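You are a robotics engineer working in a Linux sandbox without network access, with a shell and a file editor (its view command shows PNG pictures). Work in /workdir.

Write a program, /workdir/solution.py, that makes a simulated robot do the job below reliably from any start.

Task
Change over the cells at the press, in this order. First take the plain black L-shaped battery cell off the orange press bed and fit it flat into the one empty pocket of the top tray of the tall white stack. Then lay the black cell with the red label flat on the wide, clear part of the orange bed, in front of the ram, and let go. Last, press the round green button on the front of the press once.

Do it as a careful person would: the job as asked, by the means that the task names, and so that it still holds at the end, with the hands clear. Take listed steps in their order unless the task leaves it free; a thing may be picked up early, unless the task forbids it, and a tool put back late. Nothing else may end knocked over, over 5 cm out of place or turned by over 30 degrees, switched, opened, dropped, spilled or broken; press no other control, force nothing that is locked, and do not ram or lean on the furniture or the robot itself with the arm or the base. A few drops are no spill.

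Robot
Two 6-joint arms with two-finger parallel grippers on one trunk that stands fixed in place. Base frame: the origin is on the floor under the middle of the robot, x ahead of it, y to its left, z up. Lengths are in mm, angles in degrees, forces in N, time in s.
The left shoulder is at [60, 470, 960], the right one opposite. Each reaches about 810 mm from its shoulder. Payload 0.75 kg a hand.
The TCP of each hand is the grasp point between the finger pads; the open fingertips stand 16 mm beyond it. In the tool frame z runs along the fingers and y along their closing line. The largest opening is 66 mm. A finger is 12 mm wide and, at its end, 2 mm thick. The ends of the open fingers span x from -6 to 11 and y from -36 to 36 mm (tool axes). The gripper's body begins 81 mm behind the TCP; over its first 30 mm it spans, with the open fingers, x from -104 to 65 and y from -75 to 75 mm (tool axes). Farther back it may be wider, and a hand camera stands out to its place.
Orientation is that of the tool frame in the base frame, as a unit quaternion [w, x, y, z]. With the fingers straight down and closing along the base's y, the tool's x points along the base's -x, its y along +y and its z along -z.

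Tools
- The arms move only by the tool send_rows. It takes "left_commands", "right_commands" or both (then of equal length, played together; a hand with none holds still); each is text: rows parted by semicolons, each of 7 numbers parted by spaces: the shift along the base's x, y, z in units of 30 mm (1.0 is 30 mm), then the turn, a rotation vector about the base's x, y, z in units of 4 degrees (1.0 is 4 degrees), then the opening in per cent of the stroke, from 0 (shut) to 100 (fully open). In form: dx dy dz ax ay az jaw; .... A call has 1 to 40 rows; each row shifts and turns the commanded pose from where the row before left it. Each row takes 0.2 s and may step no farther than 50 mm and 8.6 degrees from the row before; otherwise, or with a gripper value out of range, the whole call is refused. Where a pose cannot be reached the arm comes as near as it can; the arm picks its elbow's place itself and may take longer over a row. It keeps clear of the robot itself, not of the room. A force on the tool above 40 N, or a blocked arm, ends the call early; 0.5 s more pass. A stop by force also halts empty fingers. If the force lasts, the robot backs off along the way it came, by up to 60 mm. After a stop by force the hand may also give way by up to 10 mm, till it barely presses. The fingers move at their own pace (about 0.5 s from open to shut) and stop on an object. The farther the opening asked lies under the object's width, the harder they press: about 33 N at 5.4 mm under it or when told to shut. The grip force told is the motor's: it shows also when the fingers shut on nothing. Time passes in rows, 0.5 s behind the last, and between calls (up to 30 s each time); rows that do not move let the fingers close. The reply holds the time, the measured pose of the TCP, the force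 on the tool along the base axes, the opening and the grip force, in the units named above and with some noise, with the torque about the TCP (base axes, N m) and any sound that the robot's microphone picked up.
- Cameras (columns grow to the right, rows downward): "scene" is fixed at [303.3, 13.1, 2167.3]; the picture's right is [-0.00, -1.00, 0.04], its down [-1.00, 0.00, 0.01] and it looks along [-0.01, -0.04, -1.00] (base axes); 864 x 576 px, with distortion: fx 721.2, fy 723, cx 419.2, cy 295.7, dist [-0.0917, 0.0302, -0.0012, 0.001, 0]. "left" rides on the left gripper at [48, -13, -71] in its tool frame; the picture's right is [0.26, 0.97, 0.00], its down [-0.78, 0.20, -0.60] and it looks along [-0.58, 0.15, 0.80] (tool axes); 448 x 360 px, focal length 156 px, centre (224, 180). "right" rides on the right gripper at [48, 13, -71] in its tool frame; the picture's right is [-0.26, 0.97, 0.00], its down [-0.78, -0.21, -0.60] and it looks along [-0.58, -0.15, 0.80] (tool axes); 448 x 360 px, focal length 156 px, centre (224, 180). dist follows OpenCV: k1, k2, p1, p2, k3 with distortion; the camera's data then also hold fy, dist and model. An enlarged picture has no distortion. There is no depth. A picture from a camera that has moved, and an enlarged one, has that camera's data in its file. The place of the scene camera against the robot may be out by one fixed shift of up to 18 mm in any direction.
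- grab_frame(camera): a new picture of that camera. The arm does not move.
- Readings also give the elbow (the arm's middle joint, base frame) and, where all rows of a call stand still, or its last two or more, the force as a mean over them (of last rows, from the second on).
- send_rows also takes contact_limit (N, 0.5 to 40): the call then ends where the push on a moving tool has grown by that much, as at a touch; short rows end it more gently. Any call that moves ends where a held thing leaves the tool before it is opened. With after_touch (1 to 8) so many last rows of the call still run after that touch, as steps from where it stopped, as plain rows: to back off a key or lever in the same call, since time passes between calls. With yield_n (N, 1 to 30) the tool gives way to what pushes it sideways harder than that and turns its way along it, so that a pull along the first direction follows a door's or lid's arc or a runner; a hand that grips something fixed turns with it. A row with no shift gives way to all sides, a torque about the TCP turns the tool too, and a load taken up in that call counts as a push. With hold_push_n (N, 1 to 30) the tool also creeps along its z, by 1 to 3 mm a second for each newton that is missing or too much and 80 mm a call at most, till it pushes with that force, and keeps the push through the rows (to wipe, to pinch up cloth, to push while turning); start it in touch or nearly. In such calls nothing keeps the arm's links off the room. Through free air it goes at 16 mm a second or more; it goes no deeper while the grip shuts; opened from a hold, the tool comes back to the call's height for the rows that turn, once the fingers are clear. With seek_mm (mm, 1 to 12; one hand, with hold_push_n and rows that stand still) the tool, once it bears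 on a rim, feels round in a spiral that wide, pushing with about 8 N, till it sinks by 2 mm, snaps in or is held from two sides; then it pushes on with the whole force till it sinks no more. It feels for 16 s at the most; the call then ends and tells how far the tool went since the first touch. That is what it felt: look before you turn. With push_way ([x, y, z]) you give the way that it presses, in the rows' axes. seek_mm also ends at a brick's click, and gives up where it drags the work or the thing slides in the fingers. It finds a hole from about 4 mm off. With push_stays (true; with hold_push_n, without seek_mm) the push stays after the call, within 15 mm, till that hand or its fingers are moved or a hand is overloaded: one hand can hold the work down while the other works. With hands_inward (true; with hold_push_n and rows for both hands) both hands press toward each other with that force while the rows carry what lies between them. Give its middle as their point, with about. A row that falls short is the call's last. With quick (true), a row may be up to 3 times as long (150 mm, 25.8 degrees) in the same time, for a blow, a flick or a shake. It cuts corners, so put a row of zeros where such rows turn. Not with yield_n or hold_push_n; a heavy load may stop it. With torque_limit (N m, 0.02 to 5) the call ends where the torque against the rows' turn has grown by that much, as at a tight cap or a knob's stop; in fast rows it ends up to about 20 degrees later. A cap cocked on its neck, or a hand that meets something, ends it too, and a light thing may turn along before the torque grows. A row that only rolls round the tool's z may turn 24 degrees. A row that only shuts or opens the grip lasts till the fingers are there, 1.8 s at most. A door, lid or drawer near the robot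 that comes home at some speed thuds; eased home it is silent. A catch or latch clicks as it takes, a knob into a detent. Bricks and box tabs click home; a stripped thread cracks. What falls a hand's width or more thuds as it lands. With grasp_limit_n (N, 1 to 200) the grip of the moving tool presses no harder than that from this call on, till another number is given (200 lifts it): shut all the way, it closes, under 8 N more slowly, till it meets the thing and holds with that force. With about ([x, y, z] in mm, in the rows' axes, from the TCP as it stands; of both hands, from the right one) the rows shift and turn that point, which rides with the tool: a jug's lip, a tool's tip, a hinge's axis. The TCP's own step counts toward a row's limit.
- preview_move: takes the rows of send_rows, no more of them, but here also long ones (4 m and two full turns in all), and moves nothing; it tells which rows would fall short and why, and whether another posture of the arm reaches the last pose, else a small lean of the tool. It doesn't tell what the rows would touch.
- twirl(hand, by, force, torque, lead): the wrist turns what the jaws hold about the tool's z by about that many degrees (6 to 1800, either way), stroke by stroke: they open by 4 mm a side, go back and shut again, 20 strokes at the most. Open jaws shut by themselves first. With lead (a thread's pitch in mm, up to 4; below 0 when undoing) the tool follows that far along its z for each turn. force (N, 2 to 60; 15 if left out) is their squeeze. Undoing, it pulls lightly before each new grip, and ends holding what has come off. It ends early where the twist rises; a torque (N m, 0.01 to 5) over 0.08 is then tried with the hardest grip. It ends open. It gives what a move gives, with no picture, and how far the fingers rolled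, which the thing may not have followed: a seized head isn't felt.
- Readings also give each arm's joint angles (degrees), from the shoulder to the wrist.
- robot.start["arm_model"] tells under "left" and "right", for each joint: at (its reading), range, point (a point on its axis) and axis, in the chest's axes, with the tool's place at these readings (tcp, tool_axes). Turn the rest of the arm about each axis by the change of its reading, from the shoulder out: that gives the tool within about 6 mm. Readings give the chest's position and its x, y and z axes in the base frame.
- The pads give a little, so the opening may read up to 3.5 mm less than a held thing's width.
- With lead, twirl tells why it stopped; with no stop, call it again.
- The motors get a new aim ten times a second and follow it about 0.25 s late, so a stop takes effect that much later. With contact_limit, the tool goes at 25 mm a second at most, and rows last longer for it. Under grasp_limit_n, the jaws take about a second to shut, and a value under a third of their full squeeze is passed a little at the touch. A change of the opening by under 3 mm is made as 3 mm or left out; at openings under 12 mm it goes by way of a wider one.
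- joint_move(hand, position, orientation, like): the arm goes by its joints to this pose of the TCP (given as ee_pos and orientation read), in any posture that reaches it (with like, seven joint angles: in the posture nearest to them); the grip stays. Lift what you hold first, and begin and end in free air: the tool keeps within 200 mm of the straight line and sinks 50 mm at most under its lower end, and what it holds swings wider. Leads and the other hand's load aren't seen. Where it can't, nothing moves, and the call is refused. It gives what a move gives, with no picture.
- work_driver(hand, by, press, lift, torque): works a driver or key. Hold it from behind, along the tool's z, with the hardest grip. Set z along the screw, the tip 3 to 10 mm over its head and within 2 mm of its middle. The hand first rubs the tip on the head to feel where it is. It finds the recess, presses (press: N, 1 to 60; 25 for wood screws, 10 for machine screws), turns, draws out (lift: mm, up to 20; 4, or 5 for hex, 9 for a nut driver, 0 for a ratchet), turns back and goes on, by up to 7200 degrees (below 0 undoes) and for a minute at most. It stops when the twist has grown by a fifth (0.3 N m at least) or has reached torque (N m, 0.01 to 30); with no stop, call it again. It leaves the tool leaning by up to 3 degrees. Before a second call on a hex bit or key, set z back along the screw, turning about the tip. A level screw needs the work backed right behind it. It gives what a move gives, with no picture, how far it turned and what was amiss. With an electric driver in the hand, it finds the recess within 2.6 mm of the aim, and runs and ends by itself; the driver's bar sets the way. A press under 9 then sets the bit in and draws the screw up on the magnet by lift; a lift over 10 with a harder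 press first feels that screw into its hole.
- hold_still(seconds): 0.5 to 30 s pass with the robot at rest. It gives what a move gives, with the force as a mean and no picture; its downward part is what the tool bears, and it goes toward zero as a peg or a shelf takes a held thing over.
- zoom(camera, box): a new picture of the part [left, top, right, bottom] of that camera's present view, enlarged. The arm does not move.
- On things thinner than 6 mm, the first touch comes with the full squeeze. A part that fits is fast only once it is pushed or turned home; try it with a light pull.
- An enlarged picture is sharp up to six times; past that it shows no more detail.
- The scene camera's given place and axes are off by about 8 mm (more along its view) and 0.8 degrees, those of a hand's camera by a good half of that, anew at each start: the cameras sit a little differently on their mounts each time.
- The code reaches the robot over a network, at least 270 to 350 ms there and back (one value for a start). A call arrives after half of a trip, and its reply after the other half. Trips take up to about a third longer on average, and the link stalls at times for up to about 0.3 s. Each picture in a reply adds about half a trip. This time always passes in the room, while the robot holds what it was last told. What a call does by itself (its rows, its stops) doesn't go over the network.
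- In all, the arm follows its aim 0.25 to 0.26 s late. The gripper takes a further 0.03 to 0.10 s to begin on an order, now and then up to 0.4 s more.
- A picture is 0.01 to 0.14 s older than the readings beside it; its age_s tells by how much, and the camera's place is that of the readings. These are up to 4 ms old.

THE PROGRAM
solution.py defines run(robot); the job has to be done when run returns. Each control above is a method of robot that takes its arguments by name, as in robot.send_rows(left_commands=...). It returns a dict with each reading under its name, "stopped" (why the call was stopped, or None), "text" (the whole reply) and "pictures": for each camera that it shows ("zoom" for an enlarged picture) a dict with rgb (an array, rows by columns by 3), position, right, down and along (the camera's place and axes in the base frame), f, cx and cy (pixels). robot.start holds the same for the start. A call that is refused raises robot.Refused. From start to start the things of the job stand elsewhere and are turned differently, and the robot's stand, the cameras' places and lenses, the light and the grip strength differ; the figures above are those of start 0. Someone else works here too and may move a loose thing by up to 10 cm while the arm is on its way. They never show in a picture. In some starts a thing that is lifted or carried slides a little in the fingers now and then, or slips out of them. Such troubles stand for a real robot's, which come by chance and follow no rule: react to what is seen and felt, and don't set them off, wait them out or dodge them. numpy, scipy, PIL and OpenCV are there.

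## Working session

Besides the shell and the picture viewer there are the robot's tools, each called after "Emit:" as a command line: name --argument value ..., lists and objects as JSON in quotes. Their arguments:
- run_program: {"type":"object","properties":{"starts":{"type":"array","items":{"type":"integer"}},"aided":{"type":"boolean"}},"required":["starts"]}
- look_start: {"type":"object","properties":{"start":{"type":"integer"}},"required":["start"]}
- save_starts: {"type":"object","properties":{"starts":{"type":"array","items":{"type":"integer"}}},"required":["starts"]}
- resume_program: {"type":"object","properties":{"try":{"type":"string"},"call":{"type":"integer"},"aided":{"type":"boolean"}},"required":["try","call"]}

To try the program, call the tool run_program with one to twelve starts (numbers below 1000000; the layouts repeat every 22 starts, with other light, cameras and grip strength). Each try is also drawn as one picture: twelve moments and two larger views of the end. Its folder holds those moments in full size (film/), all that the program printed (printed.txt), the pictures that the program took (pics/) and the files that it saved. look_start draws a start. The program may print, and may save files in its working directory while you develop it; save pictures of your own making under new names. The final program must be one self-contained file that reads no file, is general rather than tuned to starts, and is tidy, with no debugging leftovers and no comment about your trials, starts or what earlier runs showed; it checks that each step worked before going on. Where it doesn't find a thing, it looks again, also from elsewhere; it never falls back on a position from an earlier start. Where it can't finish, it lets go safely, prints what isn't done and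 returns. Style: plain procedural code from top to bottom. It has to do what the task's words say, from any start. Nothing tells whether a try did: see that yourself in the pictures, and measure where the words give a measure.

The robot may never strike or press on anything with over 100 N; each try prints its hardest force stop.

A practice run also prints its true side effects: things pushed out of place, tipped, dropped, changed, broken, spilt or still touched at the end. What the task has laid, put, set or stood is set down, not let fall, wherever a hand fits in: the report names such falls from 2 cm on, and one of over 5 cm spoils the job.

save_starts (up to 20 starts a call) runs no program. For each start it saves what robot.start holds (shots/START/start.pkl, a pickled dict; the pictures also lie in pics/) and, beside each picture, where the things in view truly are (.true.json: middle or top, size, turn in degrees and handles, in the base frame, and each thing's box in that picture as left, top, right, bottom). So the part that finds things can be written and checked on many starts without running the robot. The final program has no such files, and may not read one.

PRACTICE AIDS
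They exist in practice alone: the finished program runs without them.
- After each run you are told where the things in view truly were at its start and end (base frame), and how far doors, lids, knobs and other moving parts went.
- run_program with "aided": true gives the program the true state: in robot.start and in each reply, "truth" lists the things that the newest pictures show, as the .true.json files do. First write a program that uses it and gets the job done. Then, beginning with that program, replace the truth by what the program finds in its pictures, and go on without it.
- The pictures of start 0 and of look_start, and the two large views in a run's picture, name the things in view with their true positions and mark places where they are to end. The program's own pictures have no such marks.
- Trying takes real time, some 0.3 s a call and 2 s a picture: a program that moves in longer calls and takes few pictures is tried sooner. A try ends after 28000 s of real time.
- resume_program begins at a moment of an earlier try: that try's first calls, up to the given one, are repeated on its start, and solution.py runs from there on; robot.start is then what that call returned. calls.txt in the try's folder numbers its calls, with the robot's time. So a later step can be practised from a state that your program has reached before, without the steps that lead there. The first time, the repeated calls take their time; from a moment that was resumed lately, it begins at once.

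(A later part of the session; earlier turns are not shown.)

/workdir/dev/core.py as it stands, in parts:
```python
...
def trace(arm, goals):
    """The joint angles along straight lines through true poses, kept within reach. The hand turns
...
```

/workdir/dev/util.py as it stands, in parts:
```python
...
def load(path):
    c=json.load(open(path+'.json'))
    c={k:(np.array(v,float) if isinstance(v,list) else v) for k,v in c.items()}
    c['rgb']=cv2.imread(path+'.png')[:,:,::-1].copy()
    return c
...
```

Emit:
run_program --starts '[118,96,74]' --aided true

```text
start 118: the program ran to its end; ended at 107 s after 50 calls; force stops 0; side effects: none; picture: runs/073_start118/film.png
truly, at the start (base frame, mm): battery cell middle [435.0, 43.0, 877.0], turned 144.0 degrees; top tray middle right pocket top [429.0, 251.0, 860.0], turned -89.0 degrees; red-flagged battery cell middle [390.0, -290.0, 762.0], turned -90.0 degrees; orange press bed top [425.0, 48.0, 875.0], turned -90.0 degrees; green press button middle [368.0, -60.0, 836.0], slid to -0.0 (shut 0.0, open 3.0); cell tabs middle [368.0, 219.0, 863.0], turned to 12.7 degrees (shut 0.0, open 20.0); cell tabs middle [388.0, 31.0, 878.0], turned to 18.0 degrees (shut 0.0, open 20.0); battery cell middle [330.0, 249.0, 862.0], turned -89.0 degrees; press ram middle [529.0, 0.0, 931.0], slid to 0.0 (shut 0.0, open 10.0); cell tray middle [426.0, 313.0, 861.0], turned -89.0 degrees; cell tabs middle [364.0, 343.0, 863.0], turned to 17.4 degrees (shut 0.0, open 20.0); cell tray middle [426.0, 313.0, 852.0], turned -89.0 degrees; cell tray middle [426.0, 313.0, 842.0], turned -89.0 degrees; battery cell middle [528.0, 253.0, 862.0], turned -89.0 degrees; battery cell middle [327.0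, 372.0, 862.0], turned -89.0 degrees; cell tray middle [426.0, 313.0, 833.0], turned -89.0 degrees
truly, at the end (base frame, mm): battery cell middle [428.0, 252.0, 862.0], turned -89.0 degrees; top tray middle right pocket top [430.0, 251.0, 860.0], turned -89.0 degrees; red-flagged battery cell middle [390.0, -290.0, 762.0], turned -90.0 degrees; orange press bed top [425.0, 48.0, 875.0], turned -90.0 degrees; green press button middle [368.0, -60.0, 836.0], slid to -0.0 (shut 0.0, open 3.0); cell tabs middle [367.0, 219.0, 863.0], turned to 12.7 degrees (shut 0.0, open 20.0); cell tabs middle [465.0, 222.0, 863.0], turned to 16.5 degrees (shut 0.0, open 20.0); cell tray middle [427.0, 313.0, 861.0], turned -89.0 degrees; cell tray middle [427.0, 313.0, 852.0], turned -88.0 degrees; cell tray middle [426.0, 313.0, 842.0], turned -89.0 degrees; battery cell middle [329.0, 249.0, 862.0], turned -89.0 degrees; cell tray middle [426.0, 313.0, 833.0], turned -89.0 degrees; cell tray middle [426.0, 313.0, 823.0], turned -89.0 degrees; cell tabs middle [365.0, 343.0, 863.0], turned to 17.4 degrees (shut 0.0, open 20.0); battery cell middle [528.0, 253.0, 862.0], turned -89.0 degrees; cell tabs middle [464.0, 345.0, 863.0], turned to 17.4 degrees (shut 0.0, open 20.0)
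truly, parts that move: green press button slides from 0 (shut) to 3 (open) mm: -0 at the start, -0 to -0 on the way, -0 at the end; cell tabs turns from 0 (shut) to 20 (open) degrees: 12.7 at the start, 12.7 to 12.7 on the way, 12.7 at the end; cell tabs turns from 0 (shut) to 20 (open) degrees: 18 at the start, 18 to 18 on the way, 18 at the end; press ram slides from 0 (shut) to 10 (open) mm: 0 at the start, 0 to 0 on the way, 0 at the end; cell tabs turns from 0 (shut) to 20 (open) degrees: 17.4 at the start, 17.4 to 17.4 on the way, 17.4 at the end; press power switch turns from -22 (shut) to 22 (open) degrees: 22 at the start, 22 to 22 on the way, 22 at the end; cell tabs turns from 0 (shut) to 20 (open) degrees: 17.4 at the start, 17.4 to 17.4 on the way, 17.4 at the end; cell tabs turns from 0 (shut) to 20 (open) degrees: 16.5 at the start, 16.5 to 16.5 on the way, 16.5 at the end
True
Not done: all three steps, as the plain cell could not be brought into its pocket.

start 96: the program ran to its end; ended at 100 s after 40 calls; force stops 0; side effects: none; picture: runs/073_start96/film.png
truly, at the start (base frame, mm): battery cell middle [435.0, 43.0, 877.0], turned 144.0 degrees; top tray middle right pocket top [429.0, 251.0, 860.0], turned -89.0 degrees; red-flagged battery cell middle [390.0, -290.0, 762.0], turned -90.0 degrees; orange press bed top [425.0, 48.0, 875.0], turned -90.0 degrees; green press button middle [368.0, -60.0, 836.0], slid to -0.0 (shut 0.0, open 3.0); cell tabs middle [388.0, 31.0, 878.0], turned to 18.0 degrees (shut 0.0, open 20.0); cell tabs middle [368.0, 219.0, 863.0], turned to 12.7 degrees (shut 0.0, open 20.0); battery cell middle [330.0, 249.0, 862.0], turned -89.0 degrees; press ram middle [529.0, 0.0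, 931.0], slid to 0.0 (shut 0.0, open 10.0); cell tray middle [426.0, 313.0, 861.0], turned -89.0 degrees; battery cell middle [528.0, 253.0, 862.0], turned -89.0 degrees; cell tabs middle [364.0, 343.0, 863.0], turned to 17.4 degrees (shut 0.0, open 20.0); cell tray middle [426.0, 313.0, 852.0], turned -89.0 degrees; cell tray middle [426.0, 313.0, 842.0], turned -89.0 degrees; cell tray middle [426.0, 313.0, 833.0], turned -89.0 degrees; battery cell middle [327.0, 372.0, 862.0], turned -89.0 degrees
truly, at the end (base frame, mm): battery cell middle [429.0, 250.0, 862.0], turned -89.0 degrees; top tray middle right pocket top [429.0, 251.0, 860.0], turned -89.0 degrees; red-flagged battery cell middle [390.0, -290.0, 762.0], turned -90.0 degrees; orange press bed top [425.0, 48.0, 875.0], turned -90.0 degrees; green press button middle [368.0, -60.0, 836.0], slid to -0.0 (shut 0.0, open 3.0); battery cell middle [326.0, 373.0, 862.0], turned -89.0 degrees; battery cell middle [426.0, 375.0, 862.0], turned -89.0 degrees; cell tabs middle [364.0, 343.0, 863.0], turned to 17.3 degrees (shut 0.0, open 20.0); cell tabs middle [463.0, 345.0, 863.0], turned to 17.3 degrees (shut 0.0, open 20.0); cell tray middle [426.0, 313.0, 861.0], turned -89.0 degrees; cell tray middle [426.0, 313.0, 852.0], turned -89.0 degrees; battery cell middle [524.0, 377.0, 862.0], turned -89.0 degrees; cell tray middle [426.0, 313.0, 842.0], turned -89.0 degrees; cell tray middle [426.0, 313.0, 833.0], turned -89.0 degrees; cell tray middle [426.0, 313.0, 823.0], turned -89.0 degrees; cell tray middle [426.0, 313.0, 814.0], turned -89.0 degrees
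truly, parts that move: green press button slides from 0 (shut) to 3 (open) mm: -0 at the start, -0 to -0 on the way, -0 at the end; cell tabs turns from 0 (shut) to 20 (open) degrees: 18 at the start, 18 to 18 on the way, 18 at the end; cell tabs turns from 0 (shut) to 20 (open) degrees: 12.7 at the start, 12.7 to 12.7 on the way, 12.7 at the end; press ram slides from 0 (shut) to 10 (open) mm: 0 at the start, 0 to 0 on the way, 0 at the end; cell tabs turns from 0 (shut) to 20 (open) degrees: 17.4 at the start, 17.3 to 17.4 on the way, 17.3 at the end; press power switch turns from -22 (shut) to 22 (open) degrees: 22 at the start, 22 to 22 on the way, 22 at the end; cell tabs turns from 0 (shut) to 20 (open) degrees: 17.4 at the start, 17.4 to 17.4 on the way, 17.4 at the end; caliper thumb wheel turns from 0 (shut) to 360 (open) degrees: 38.2 at the start, 38.2 to 38.2 on the way, 38.2 at the end
True
Not done: all three steps, as the plain cell could not be brought into its pocket.

start 74: the program ran to its end; ended at 93 s after 36 calls; force stops 0; side effects: none; picture: runs/073_start74/film.png
truly, at the start (base frame, mm): battery cell middle [435.0, 43.0, 877.0], turned 144.0 degrees; top tray middle right pocket top [429.0, 251.0, 860.0], turned -89.0 degrees; red-flagged battery cell middle [390.0, -290.0, 762.0], turned -90.0 degrees; orange press bed top [425.0, 48.0, 875.0], turned -90.0 degrees; green press button middle [368.0, -60.0, 836.0], slid to -0.0 (shut 0.0, open 3.0); cell tabs middle [388.0, 31.0, 878.0], turned to 18.0 degrees (shut 0.0, open 20.0); cell tabs middle [368.0, 219.0, 863.0], turned to 12.7 degrees (shut 0.0, open 20.0); battery cell middle [330.0, 249.0, 862.0], turned -89.0 degrees; press ram middle [529.0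, 0.0, 931.0], slid to 0.0 (shut 0.0, open 10.0); cell tray middle [426.0, 313.0, 861.0], turned -89.0 degrees; battery cell middle [528.0, 253.0, 862.0], turned -89.0 degrees; press power switch middle [348.0, -70.0, 789.0], turned to 22.0 degrees (shut -22.0, open 22.0); cell tray middle [426.0, 313.0, 852.0], turned -89.0 degrees; cell tabs middle [364.0, 343.0, 863.0], turned to 17.4 degrees (shut 0.0, open 20.0); cell tray middle [426.0, 313.0, 842.0], turned -89.0 degrees; cell tray middle [426.0, 313.0, 833.0], turned -89.0 degrees
truly, at the end (base frame, mm): battery cell middle [429.0, 251.0, 862.0], turned -88.0 degrees; top tray middle right pocket top [429.0, 251.0, 860.0], turned -89.0 degrees; red-flagged battery cell middle [390.0, -290.0, 762.0], turned -90.0 degrees; orange press bed top [425.0, 48.0, 875.0], turned -90.0 degrees; battery cell middle [327.0, 373.0, 862.0], turned -89.0 degrees; battery cell middle [426.0, 375.0, 862.0], turned -88.0 degrees; cell tabs middle [364.0, 343.0, 863.0], turned to 17.4 degrees (shut 0.0, open 20.0); cell tabs middle [463.0, 345.0, 863.0], turned to 17.4 degrees (shut 0.0, open 20.0); cell tray middle [426.0, 313.0, 861.0], turned -89.0 degrees; battery cell middle [524.0, 377.0, 862.0], turned -89.0 degrees; cell tray middle [426.0, 313.0, 852.0], turned -89.0 degrees; cell tray middle [426.0, 313.0, 842.0], turned -89.0 degrees; cell tray middle [426.0, 313.0, 833.0], turned -89.0 degrees; cell tray middle [426.0, 313.0, 823.0], turned -89.0 degrees; cell tray middle [426.0, 313.0, 814.0], turned -89.0 degrees; cell tabs middle [562.0, 347.0, 863.0], turned to 17.4 degrees (shut 0.0, open 20.0)
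truly, parts that move: green press button slides from 0 (shut) to 3 (open) mm: -0 at the start, -0 to -0 on the way, -0 at the end; cell tabs turns from 0 (shut) to 20 (open) degrees: 18 at the start, 18 to 18 on the way, 18 at the end; cell tabs turns from 0 (shut) to 20 (open) degrees: 12.7 at the start, 12.7 to 12.7 on the way, 12.7 at the end; press ram slides from 0 (shut) to 10 (open) mm: 0 at the start, 0 to 0 on the way, 0 at the end; press power switch turns from -22 (shut) to 22 (open) degrees: 22 at the start, 22 to 22 on the way, 22 at the end; cell tabs turns from 0 (shut) to 20 (open) degrees: 17.4 at the start, 17.4 to 17.4 on the way, 17.4 at the end; cell tabs turns from 0 (shut) to 20 (open) degrees: 17.4 at the start, 17.4 to 17.4 on the way, 17.4 at the end; cell tabs turns from 0 (shut) to 20 (open) degrees: 16.5 at the start, 16.5 to 16.5 on the way, 16.5 at the end
True
Not done: all three steps, as the plain cell could not be brought into its pocket.
```

```bash
cd /workdir; for s in 118 96 74; do grep -E "plan_grip|STOP|SOUND| pick | put |match_cell bed \[|match_cell tray \[|set_opening" runs/073_start$s/trace.txt | cut -c1-170; grep -A2 " pick True" runs/073_start$s/trace.txt | cut -c1-170; echo; done; python3 - <<'EOF'
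import glob,pickle,re,numpy as np
# all "held thing left" stops in logged runs: row and place
for p in sorted(glob.glob('/workdir/runs/0[2-7]*/trace.txt')):
    L=open(p).read().split('\n')
    for i,l in enumerate(L):
        if 'STOP' in l and 'held thing' in l and not any('DROPTEST' in x for x in L):
            nxt=[x for x in L[i:i+3] if 'move@' in x]
            print(p[14:-10],l[:45].strip(),'|',nxt[0][:120] if nxt else '')
EOF
```

```text
 10 match_cell bed [443.7 47.4 874.1 144. -1.6 1.7] 0.81
 12 match_cell bed [446.4 45.2 870.4 143.9 -0.9 1.6] 0.83
 12 plan_grip 2.0 57.0 [437.2 259. 860. -88. 0. 0. ] 180 22 4.5
 22 set_opening@58 0 34.8 30.9
 STOP 23 stopped in row 7 left hand: the held thing left the tool; the commanded pose is now the measured one
 24 set_opening@62 40.0 40.0 0.0
 26 set_opening@66 66.0 66.0 0.0
 26 pick False
 27 plan_grip 1.8 48.0 [437.2 259. 860. -88. 0. 0. ] 180 22 0
 37 set_opening@82 0 34.8 31.0
 38 pick True
 47 set_opening@102 40.0 39.8 0.2
 49 set_opening@106 66.0 65.8 0.1
 49 put True
 38 pick True
 39 move@92 l [425.1 259.6 899.6 92.1 0.3 -21.8] miss [ 0.3 -0.4 9.8 2. 0.6 -0. ] w 34.8 e80 F [ 1. -1. 5.]
 40 fix tray True [ 8.3 8.9 -0.7 -1.3 3.1 -1.3] 0.97/152

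 10 match_cell bed [440.1 47.4 873.9 143.5 -0.6 1.6] 0.83
 12 match_cell bed [440.2 48.2 871.1 144.1 -0.9 0.9] 0.83
 12 plan_grip 1.8 48.0 [433.1 259. 860. -89. 0. 0. ] 180 22 0
 22 set_opening@60 0 34.8 33.3
 23 pick True
 36 set_opening@86 40.0 39.9 0.6
 38 set_opening@90 66.0 65.8 0.0
 38 put True
 23 pick True
 24 move@70 l [420.9 259.9 899.3 90.9 0.3 -22.1] miss [-0.9 -0.7 8.8 1.7 -0.6 -0.2] w 34.7 e81 F [ 3. -4. 6.]
 25 fix tray True [ 4.4 9.4 -0.8 -1.2 3.1 -2.2] 0.94/148

 10 match_cell bed [430.5 51.5 869.2 144.4 2.9 -2.8] 0.76
 12 match_cell bed [431.4 51.2 869. 143.9 -1.3 1.8] 0.79
 12 plan_grip 2.3 48.0 [423. 259. 860. -90. 0. 0.] 180 22 0
 22 set_opening@59 0 34.7 28.5
 23 pick True
 32 set_opening@80 40.0 40.0 0.9
 34 set_opening@84 66.0 65.8 0.1
 34 put True
 23 pick True
 24 move@69 l [411.4 260.4 900.2 90. -0.1 -21.9] miss [ 0.1 -0.8 8.7 1.2 -0.7 0.1] w 34.7 e81 F [ 3. -2. 5.]
 25 fix tray True [-5.7 8.8 0. -1. 3.1 -3.3] 0.88/128

022_start22 STOP 60 stopped in row 14 right hand: the he |  60 move@149 r [426.5 -12.4 912.1 90. -0. -8. ] miss [ -11.4 -152.6 -6.5 -0.6 0.2 0.3] w 0.0 e88 F [-3. -3. -2.]
022_start23 STOP 98 stopped in row 6 right hand: the hel |  98 move@208 r [ 377.6 -350.8 795. 88.3 -2. -8.9] miss [ 1.9 0.4 0.9 -0.2 -0.3 0.2] w 0.0 e123 F [3. 0. 0.]
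022_start23 STOP 114 stopped in row 18 right hand: the h | 114 move@237 r [408.4 -13.6 912.8 90.4 -0.1 -15.2] miss [ -3.3 -66.1 -7.1 -0.9 -0.1 0.1] w 0.0 e73 F [5. 6. 2.]
028_start33 STOP 24 stopped in row 15 left hand: the hel |  24 move@66 l [418.3 256.1 898.4 -88.8 -0.6 8.2] miss [-1.5 -0.5 14. -0.2 -0.5 0.1] w 0.0 e102 F [-0. -1. -2.]
028_start34 STOP 23 stopped in row 6 left hand: the held |  23 move@60 l [437.2 36.9 912.4 11.2 -21.6 -4.4] miss [ 2.1 -1.9 -3.4 0. -0.2 -0. ] w 0.0 e62 F [ 2. -4. 1.]
028_start34 STOP 77 stopped in row 22 right hand: the he |  77 move@185 r [424.2 45.4 913.7 90. -0.3 -27.6] miss [ 0.9 -1.8 -12.1 -0.9 0.4 0. ] w 0.0 e49 F [10. 11. 2.]
028_start44 STOP 59 stopped in row 5 right hand: the hel |  59 move@149 r [ 387.5 -335.3 794.5 87.2 -2.8 -8. ] miss [ 4.6 0.6 0.1 -0.1 -0.6 -0. ] w 0.0 e124 F [-4. 1. -1.]
028_start51 STOP 24 stopped in row 6 left hand: the held |  24 move@64 l [374.8 -11.8 912.4 -95.8 0.6 9. ] miss [ 2.2 -1. -2.5 0.2 0.2 0.2] w 0.0 e37 F [-4. 5. 0.]
033_start39 STOP 58 stopped in row 15 right hand: the he |  58 move@148 r [414. 65.9 913.6 89.8 -0.2 -22. ] miss [ -12.5 -129.7 -7.3 -0.4 0. -0.2] w 0.0 e83 F [1. 1. 0.]
040_start62 STOP 56 stopped in row 19 right hand: the he |  56 move@143 r [404.5 42.9 913.5 89.9 -0.2 -21.7] miss [ 1.2 -20.7 -8.9 -2.2 -2.2 -2.8] w 0.0 e55 F [2. 1. 1.]
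040_start62 STOP 73 stopped in row 5 right hand: the hel |  73 move@186 r [400.5 -28. 917.9 86.9 -1.9 -12.3] miss [-0.7 0. -6.3 -0.5 0.5 0.1] w 0.0 e60 F [-13. -14. -6.]
040_start64 STOP 63 stopped in row 7 right hand: the hel |  63 move@159 r [ 377.7 -292.6 799.5 91.3 -0. -29.4] miss [ 2.1 0.3 0.8 -0.5 -0.2 0. ] w 0.0 e124 F [3. 1. 1.]
040_start64 STOP 79 stopped in row 4 right hand: the hel |  79 move@185 r [417.1 40.3 913.9 90. -0.1 -27.5] miss [ -39. -329.5 -28.  2.6 -0.7 0.4] w 0.0 e120 F [ 0. -1. 0.]
040_start67 STOP 84 stopped in row 5 right hand: the hel |  84 move@185 r [ 374.5 -332.8 795. 88.1 -2.2 -9.6] miss [ 1.2 -1. 0.2 0.1 -0.1 0.4] w 0.0 e123 F [2. 1. 0.]
040_start68 STOP 59 stopped in row 7 right hand: the hel |  59 move@149 r [417.2 63.8 913.2 89.9 -0.2 -21.8] miss [ -38.4 -336.5 -0.5 -0.3 0.1 0.7] w 0.0 e117 F [1. 1. 1.]
040_start68 STOP 78 stopped in row 20 right hand: the he |  78 move@196 r [417.5 62. 913.3 89.9 -0.4 -21.3] miss [ 0.2 -8. -17.3 -1.6 0.3 -0.2] w 0.0 e43 F [16. 20. 4.]
055_start92 STOP 66 stopped in row 21 right hand: the he |  66 move@166 r [415.5 49.2 913. 89.5 -0.6 -21.6] miss [ -7.2 -56. -12.5 -1.1 0.4 -0.1] w 0.0 e62 F [ 9. 11. 3.]
055_start92 STOP 101 stopped in row 8 right hand: the he | 101 move@237 r [416.3 48.8 912.7 89.9 -0.8 -27.1] miss [-1.3 0.5 7.1 5.9 4.3 -3.4] w 0.0 e57 F [ 9. 11. 3.]
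073_start118 STOP 23 stopped in row 7 left hand: the held |  23 move@61 l [451.8 54.3 912.4 -36.1 -17.8 13.3] miss [ 0.4 -0.7 -5. 0.1 0.7 0.2] w 0.0 e75 F [-2. 2. -0.]
```

```bash
cd /workdir; cat > solution.py <<'EOF'
def run(robot):
    print(robot.start['left_ee_pos'])
    rows = ['-1.0 0 0 0 0 0 0'] + ['0 0.8 0 0 0 0 0'] * 9 + ['0 0 0 0 0 0 0'] * 2
    r = robot.send_rows(left_commands=';'.join(rows))
    print(r['left_ee_pos'], r['left_grip_width'], r['stopped'])
EOF
```

```text
(no output)
```

Emit:
resume_program --try "071_start118" --call 23 --aided true

```text
start 118: the program ran to its end; ended at 64 s after 1 calls; force stops 0; side effects: cell work was dropped, not set down; picture: runs/074_start118/film.png
truly, at the start (base frame, mm): battery cell middle [435.0, 43.0, 877.0], turned 144.0 degrees; top tray middle right pocket top [429.0, 251.0, 860.0], turned -89.0 degrees; red-flagged battery cell middle [390.0, -290.0, 762.0], turned -90.0 degrees; orange press bed top [425.0, 48.0, 875.0], turned -90.0 degrees; green press button middle [368.0, -60.0, 836.0], slid to -0.0 (shut 0.0, open 3.0); cell tabs middle [368.0, 219.0, 863.0], turned to 12.7 degrees (shut 0.0, open 20.0); cell tabs middle [388.0, 31.0, 878.0], turned to 18.0 degrees (shut 0.0, open 20.0); battery cell middle [330.0, 249.0, 862.0], turned -89.0 degrees; press ram middle [529.0, 0.0, 931.0], slid to 0.0 (shut 0.0, open 10.0); cell tray middle [426.0, 313.0, 861.0], turned -89.0 degrees; cell tabs middle [364.0, 343.0, 863.0], turned to 17.4 degrees (shut 0.0, open 20.0); cell tray middle [426.0, 313.0, 852.0], turned -89.0 degrees; cell tray middle [426.0, 313.0, 842.0], turned -89.0 degrees; battery cell middle [528.0, 253.0, 862.0], turned -89.0 degrees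; battery cell middle [327.0, 372.0, 862.0], turned -89.0 degrees; cell tray middle [426.0, 313.0, 833.0], turned -89.0 degrees
truly, at the end (base frame, mm): battery cell middle [190.0, 27.0, 63.0], turned -79.0 degrees; top tray middle right pocket top [429.0, 251.0, 860.0], turned -89.0 degrees; red-flagged battery cell middle [390.0, -290.0, 762.0], turned -90.0 degrees; orange press bed top [425.0, 48.0, 875.0], turned -90.0 degrees; green press button middle [368.0, -60.0, 836.0], slid to -0.0 (shut 0.0, open 3.0); cell tabs middle [368.0, 219.0, 863.0], turned to 12.7 degrees (shut 0.0, open 20.0); battery cell middle [330.0, 249.0, 862.0], turned -89.0 degrees; cell tray middle [426.0, 313.0, 861.0], turned -89.0 degrees; cell tray middle [426.0, 313.0, 852.0], turned -89.0 degrees; battery cell middle [528.0, 253.0, 862.0], turned -89.0 degrees; cell tray middle [426.0, 313.0, 842.0], turned -89.0 degrees; cell tray middle [426.0, 313.0, 833.0], turned -89.0 degrees; cell tray middle [426.0, 313.0, 823.0], turned -89.0 degrees; cell tabs middle [364.0, 343.0, 863.0], turned to 17.4 degrees (shut 0.0, open 20.0); cell tabs middle [463.0, 345.0, 863.0], turned to 17.4 degrees (shut 0.0, open 20.0); cell tray middle [426.0, 313.0, 814.0], turned -89.0 degrees
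truly, parts that move: green press button slides from 0 (shut) to 3 (open) mm: -0 at the start, -0 to -0 on the way, -0 at the end; cell tabs turns from 0 (shut) to 20 (open) degrees: 12.7 at the start, 12.7 to 12.7 on the way, 12.7 at the end; cell tabs turns from 0 (shut) to 20 (open) degrees: 18 at the start, 18 to 18 on the way, 18 at the end; press ram slides from 0 (shut) to 10 (open) mm: 0 at the start, 0 to 0 on the way, 0 at the end; cell tabs turns from 0 (shut) to 20 (open) degrees: 17.4 at the start, 17.4 to 17.4 on the way, 17.4 at the end; press power switch turns from -22 (shut) to 22 (open) degrees: 22 at the start, 22 to 22 on the way, 22 at the end; cell tabs turns from 0 (shut) to 20 (open) degrees: 17.4 at the start, 17.4 to 17.4 on the way, 17.4 at the end; cell tabs turns from 0 (shut) to 20 (open) degrees: 16.5 at the start, 16.5 to 16.5 on the way, 16.5 at the end
[442.5, 51.0, 925.6]
[412.8, 210.6, 943.9] 0.0 stopped in row 8 (left hand): the held thing left the tool; the commanded pose is now the measured one
```

```bash
cd /workdir; tail -22 runs/071_start119/calls.txt | tr '\n' ';'; echo; python3 - <<'EOF'
import json,glob,numpy as np
np.set_printoptions(precision=2,suppress=True)
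for d in ('071_start119','054_start93'):
  for p in sorted(glob.glob(f'runs/{d}/pics/*_zoom.json'))[-8:]:
    j=json.load(open(p)); print(p[-13:],np.array(j['position']),np.array(j['along']),round(j['f']))
  print()
EOF
cat > solution.py <<'EOF'
def run(robot):
    print('\n'.join(l for l in robot.start['text'].split('\n') if not l.startswith(('left', 'chest'))))
EOF
head -50 dev/x10.py
```

```text
67 158.9 s zoom;68 161.1 s send_rows;69 161.4 s zoom;70 163.2 s send_rows;71 165.5 s send_rows;72 167.1 s send_rows;73 167.4 s zoom;74 175.7 s send_rows;75 176.0 s zoom;76 178.4 s send_rows;77 178.7 s zoom;78 180.9 s send_rows;79 181.2 s zoom;80 183.2 s send_rows;81 183.5 s zoom;82 189.3 s send_rows;83 196.1 s send_rows;84 198.1 s send_rows;85 198.4 s zoom;86 200.4 s send_rows;87 202.8 s send_rows;88 211.5 s send_rows;
088_zoom.json [398.4 -26.1 949.4] [ 0.16  0.86 -0.48] 156
090_zoom.json [398.7 -26.9 941.6] [ 0.17  0.87 -0.46] 156
095_zoom.json [399.8 -25.2 981.5] [ 0.17  0.88 -0.45] 156
098_zoom.json [223.2 -44.3 845.4] [ 0.97 -0.17  0.16] 446
100_zoom.json [240.7 -55.3 823.6] [ 0.98 -0.18  0.12] 391
102_zoom.json [243.9 -49.7 826.7] [ 0.98 -0.18  0.12] 380
104_zoom.json [243.9 -49.6 826.8] [ 0.98 -0.18  0.12] 612
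109_zoom.json [242.1 -51.4 822.5] [ 0.98 -0.17  0.12] 637

118_zoom.json [400.  -30.6 943.8] [ 0.16  0.83 -0.54] 156
120_zoom.json [400.3 -30.1 942.6] [ 0.17  0.83 -0.53] 156
123_zoom.json [399.1 -30.1 941.5] [ 0.18  0.84 -0.52] 156
127_zoom.json [399.8 -28.6 979.8] [ 0.18  0.84 -0.52] 156
131_zoom.json [228.1 -44.9 836.8] [ 0.97 -0.21  0.1 ] 440
133_zoom.json [251.2 -49.5 836.1] [ 0.97 -0.21  0.1 ] 383
135_zoom.json [251.9 -49.8 835.8] [ 0.97 -0.2   0.09] 625
140_zoom.json [247.7 -51.5 835.1] [ 0.98 -0.2   0.1 ] 655

_SHOTS = []
def _shot(arm, f, tag):
    low, high = COUNTER
    x, y = np.meshgrid(np.arange(low[0], high[0], 0.5), np.arange(low[1], high[1] + 10, 0.5), indexing="ij")
    points = apply(f, np.dstack([x, y, 0 * x + low[2]]))
    picture = look_at(arm, points.reshape(-1, 3))
    _SHOTS.append((tag, sample(picture["rgb"], pixels(picture, apply(inv(picture["eye"]), points)))[::-1, ::-1].copy()))
def transfer(*a): return True
_old_face_button = face_button
def face_button(arm, face):
    face = _old_face_button(arm, face)
    rng = np.random.default_rng(int(face[1, 3] * 1000) % 1000)
    set_opening(arm, 0)
    silent = late = 0
    for k in range(60):
        f = face @ pose([*rng.uniform(-3, 3, 2), rng.uniform(-1.5, 1.5)])
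        goals = [before_button(f, 35), before_button(f, STANDOFF)]
        if k % 2: goals.insert(1, before_button(f @ pose([*rng.uniform(-3, 3, 2), 0]), STANDOFF + rng.uniform(-3, 3)))
        move(arm, *goals)
        arm['sounds'] = ''
        move(arm, before_button(f, -6), touch=True, pace=PRESS_PACE)
        silent += 'click' not in arm['sounds']
        arm['sounds'] = ''
        back_off(arm, (STANDOFF + 6) * f[:3, 2])
        move(arm, before_button(f, STANDOFF))
        late += 'click' in arm['sounds']
        if k % 10 == 9: _shot(arm, face, '-%d +%d' % (silent, late)); silent = late = 0
    _pk.dump(_SHOTS, open('shots.pkl', 'wb'))
    return None
```

```bash
cd /workdir; ls; ls src dev | head -120; wc -l src/*; cat solution.py | head -50
```

```text
dev
log.pkl
pics
runs
shots
solution.py
src
src_013
src_028
src_046
src_054
src_064
src_071
start0
trace.txt
v
dev:
R.npy
base.py
build.py
calib.pkl
cand.py
core.py
final_032.py
final_037.py
final_046.py
final_054.py
final_064.py
final_071.py
grid.py
hy.py
mk7.sh
mont.py
mountL.npy
off.py
pocket.pkl
replay.py
sh.npy
strip.py
strip2.py
strip3.py
strip4.py
strip5.py
sub.py
sum.py
summ.py
t1.py
t10.py
t11.py
t12.py
t13.py
t14.py
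t15.py
t16.py
t17.py
t18.py
t19.py
t2.py
t20.py
t21.py
t22.py
t23.py
t24.py
t25.py
t26.py
t27.py
t28.py
t29.py
t3.py
t30.py
t31.py
t32.py
t33.py
t34.py
t35.py
t4.py
t40.py
t41.py
t42.py
t43.py
t44.py
t45.py
t46.py
t47.py
t48.py
t49.py
t5.py
t50.py
t6.py
t7.py
t8.py
t9.py
trayfits.pkl
util.py
vis0.py
wrap.py
x1.py
x10.py
x11.py
x12.py
x13.py
x14.py
x15.py
x16.py
x2.py
x3.py
x4.py
x5.py
x6.py
x7.py
x8.py
x9.py

src:
10_head.py
20_arm.py
30_vis.py
40_find.py
50_do.py
60_button.py
70_run.py
  133 src/10_head.py
  215 src/20_arm.py
  203 src/30_vis.py
  174 src/40_find.py
  200 src/50_do.py
   87 src/60_button.py
   43 src/70_run.py
 1055 total
def run(robot):
    print('\n'.join(l for l in robot.start['text'].split('\n') if not l.startswith(('left', 'chest'))))
```

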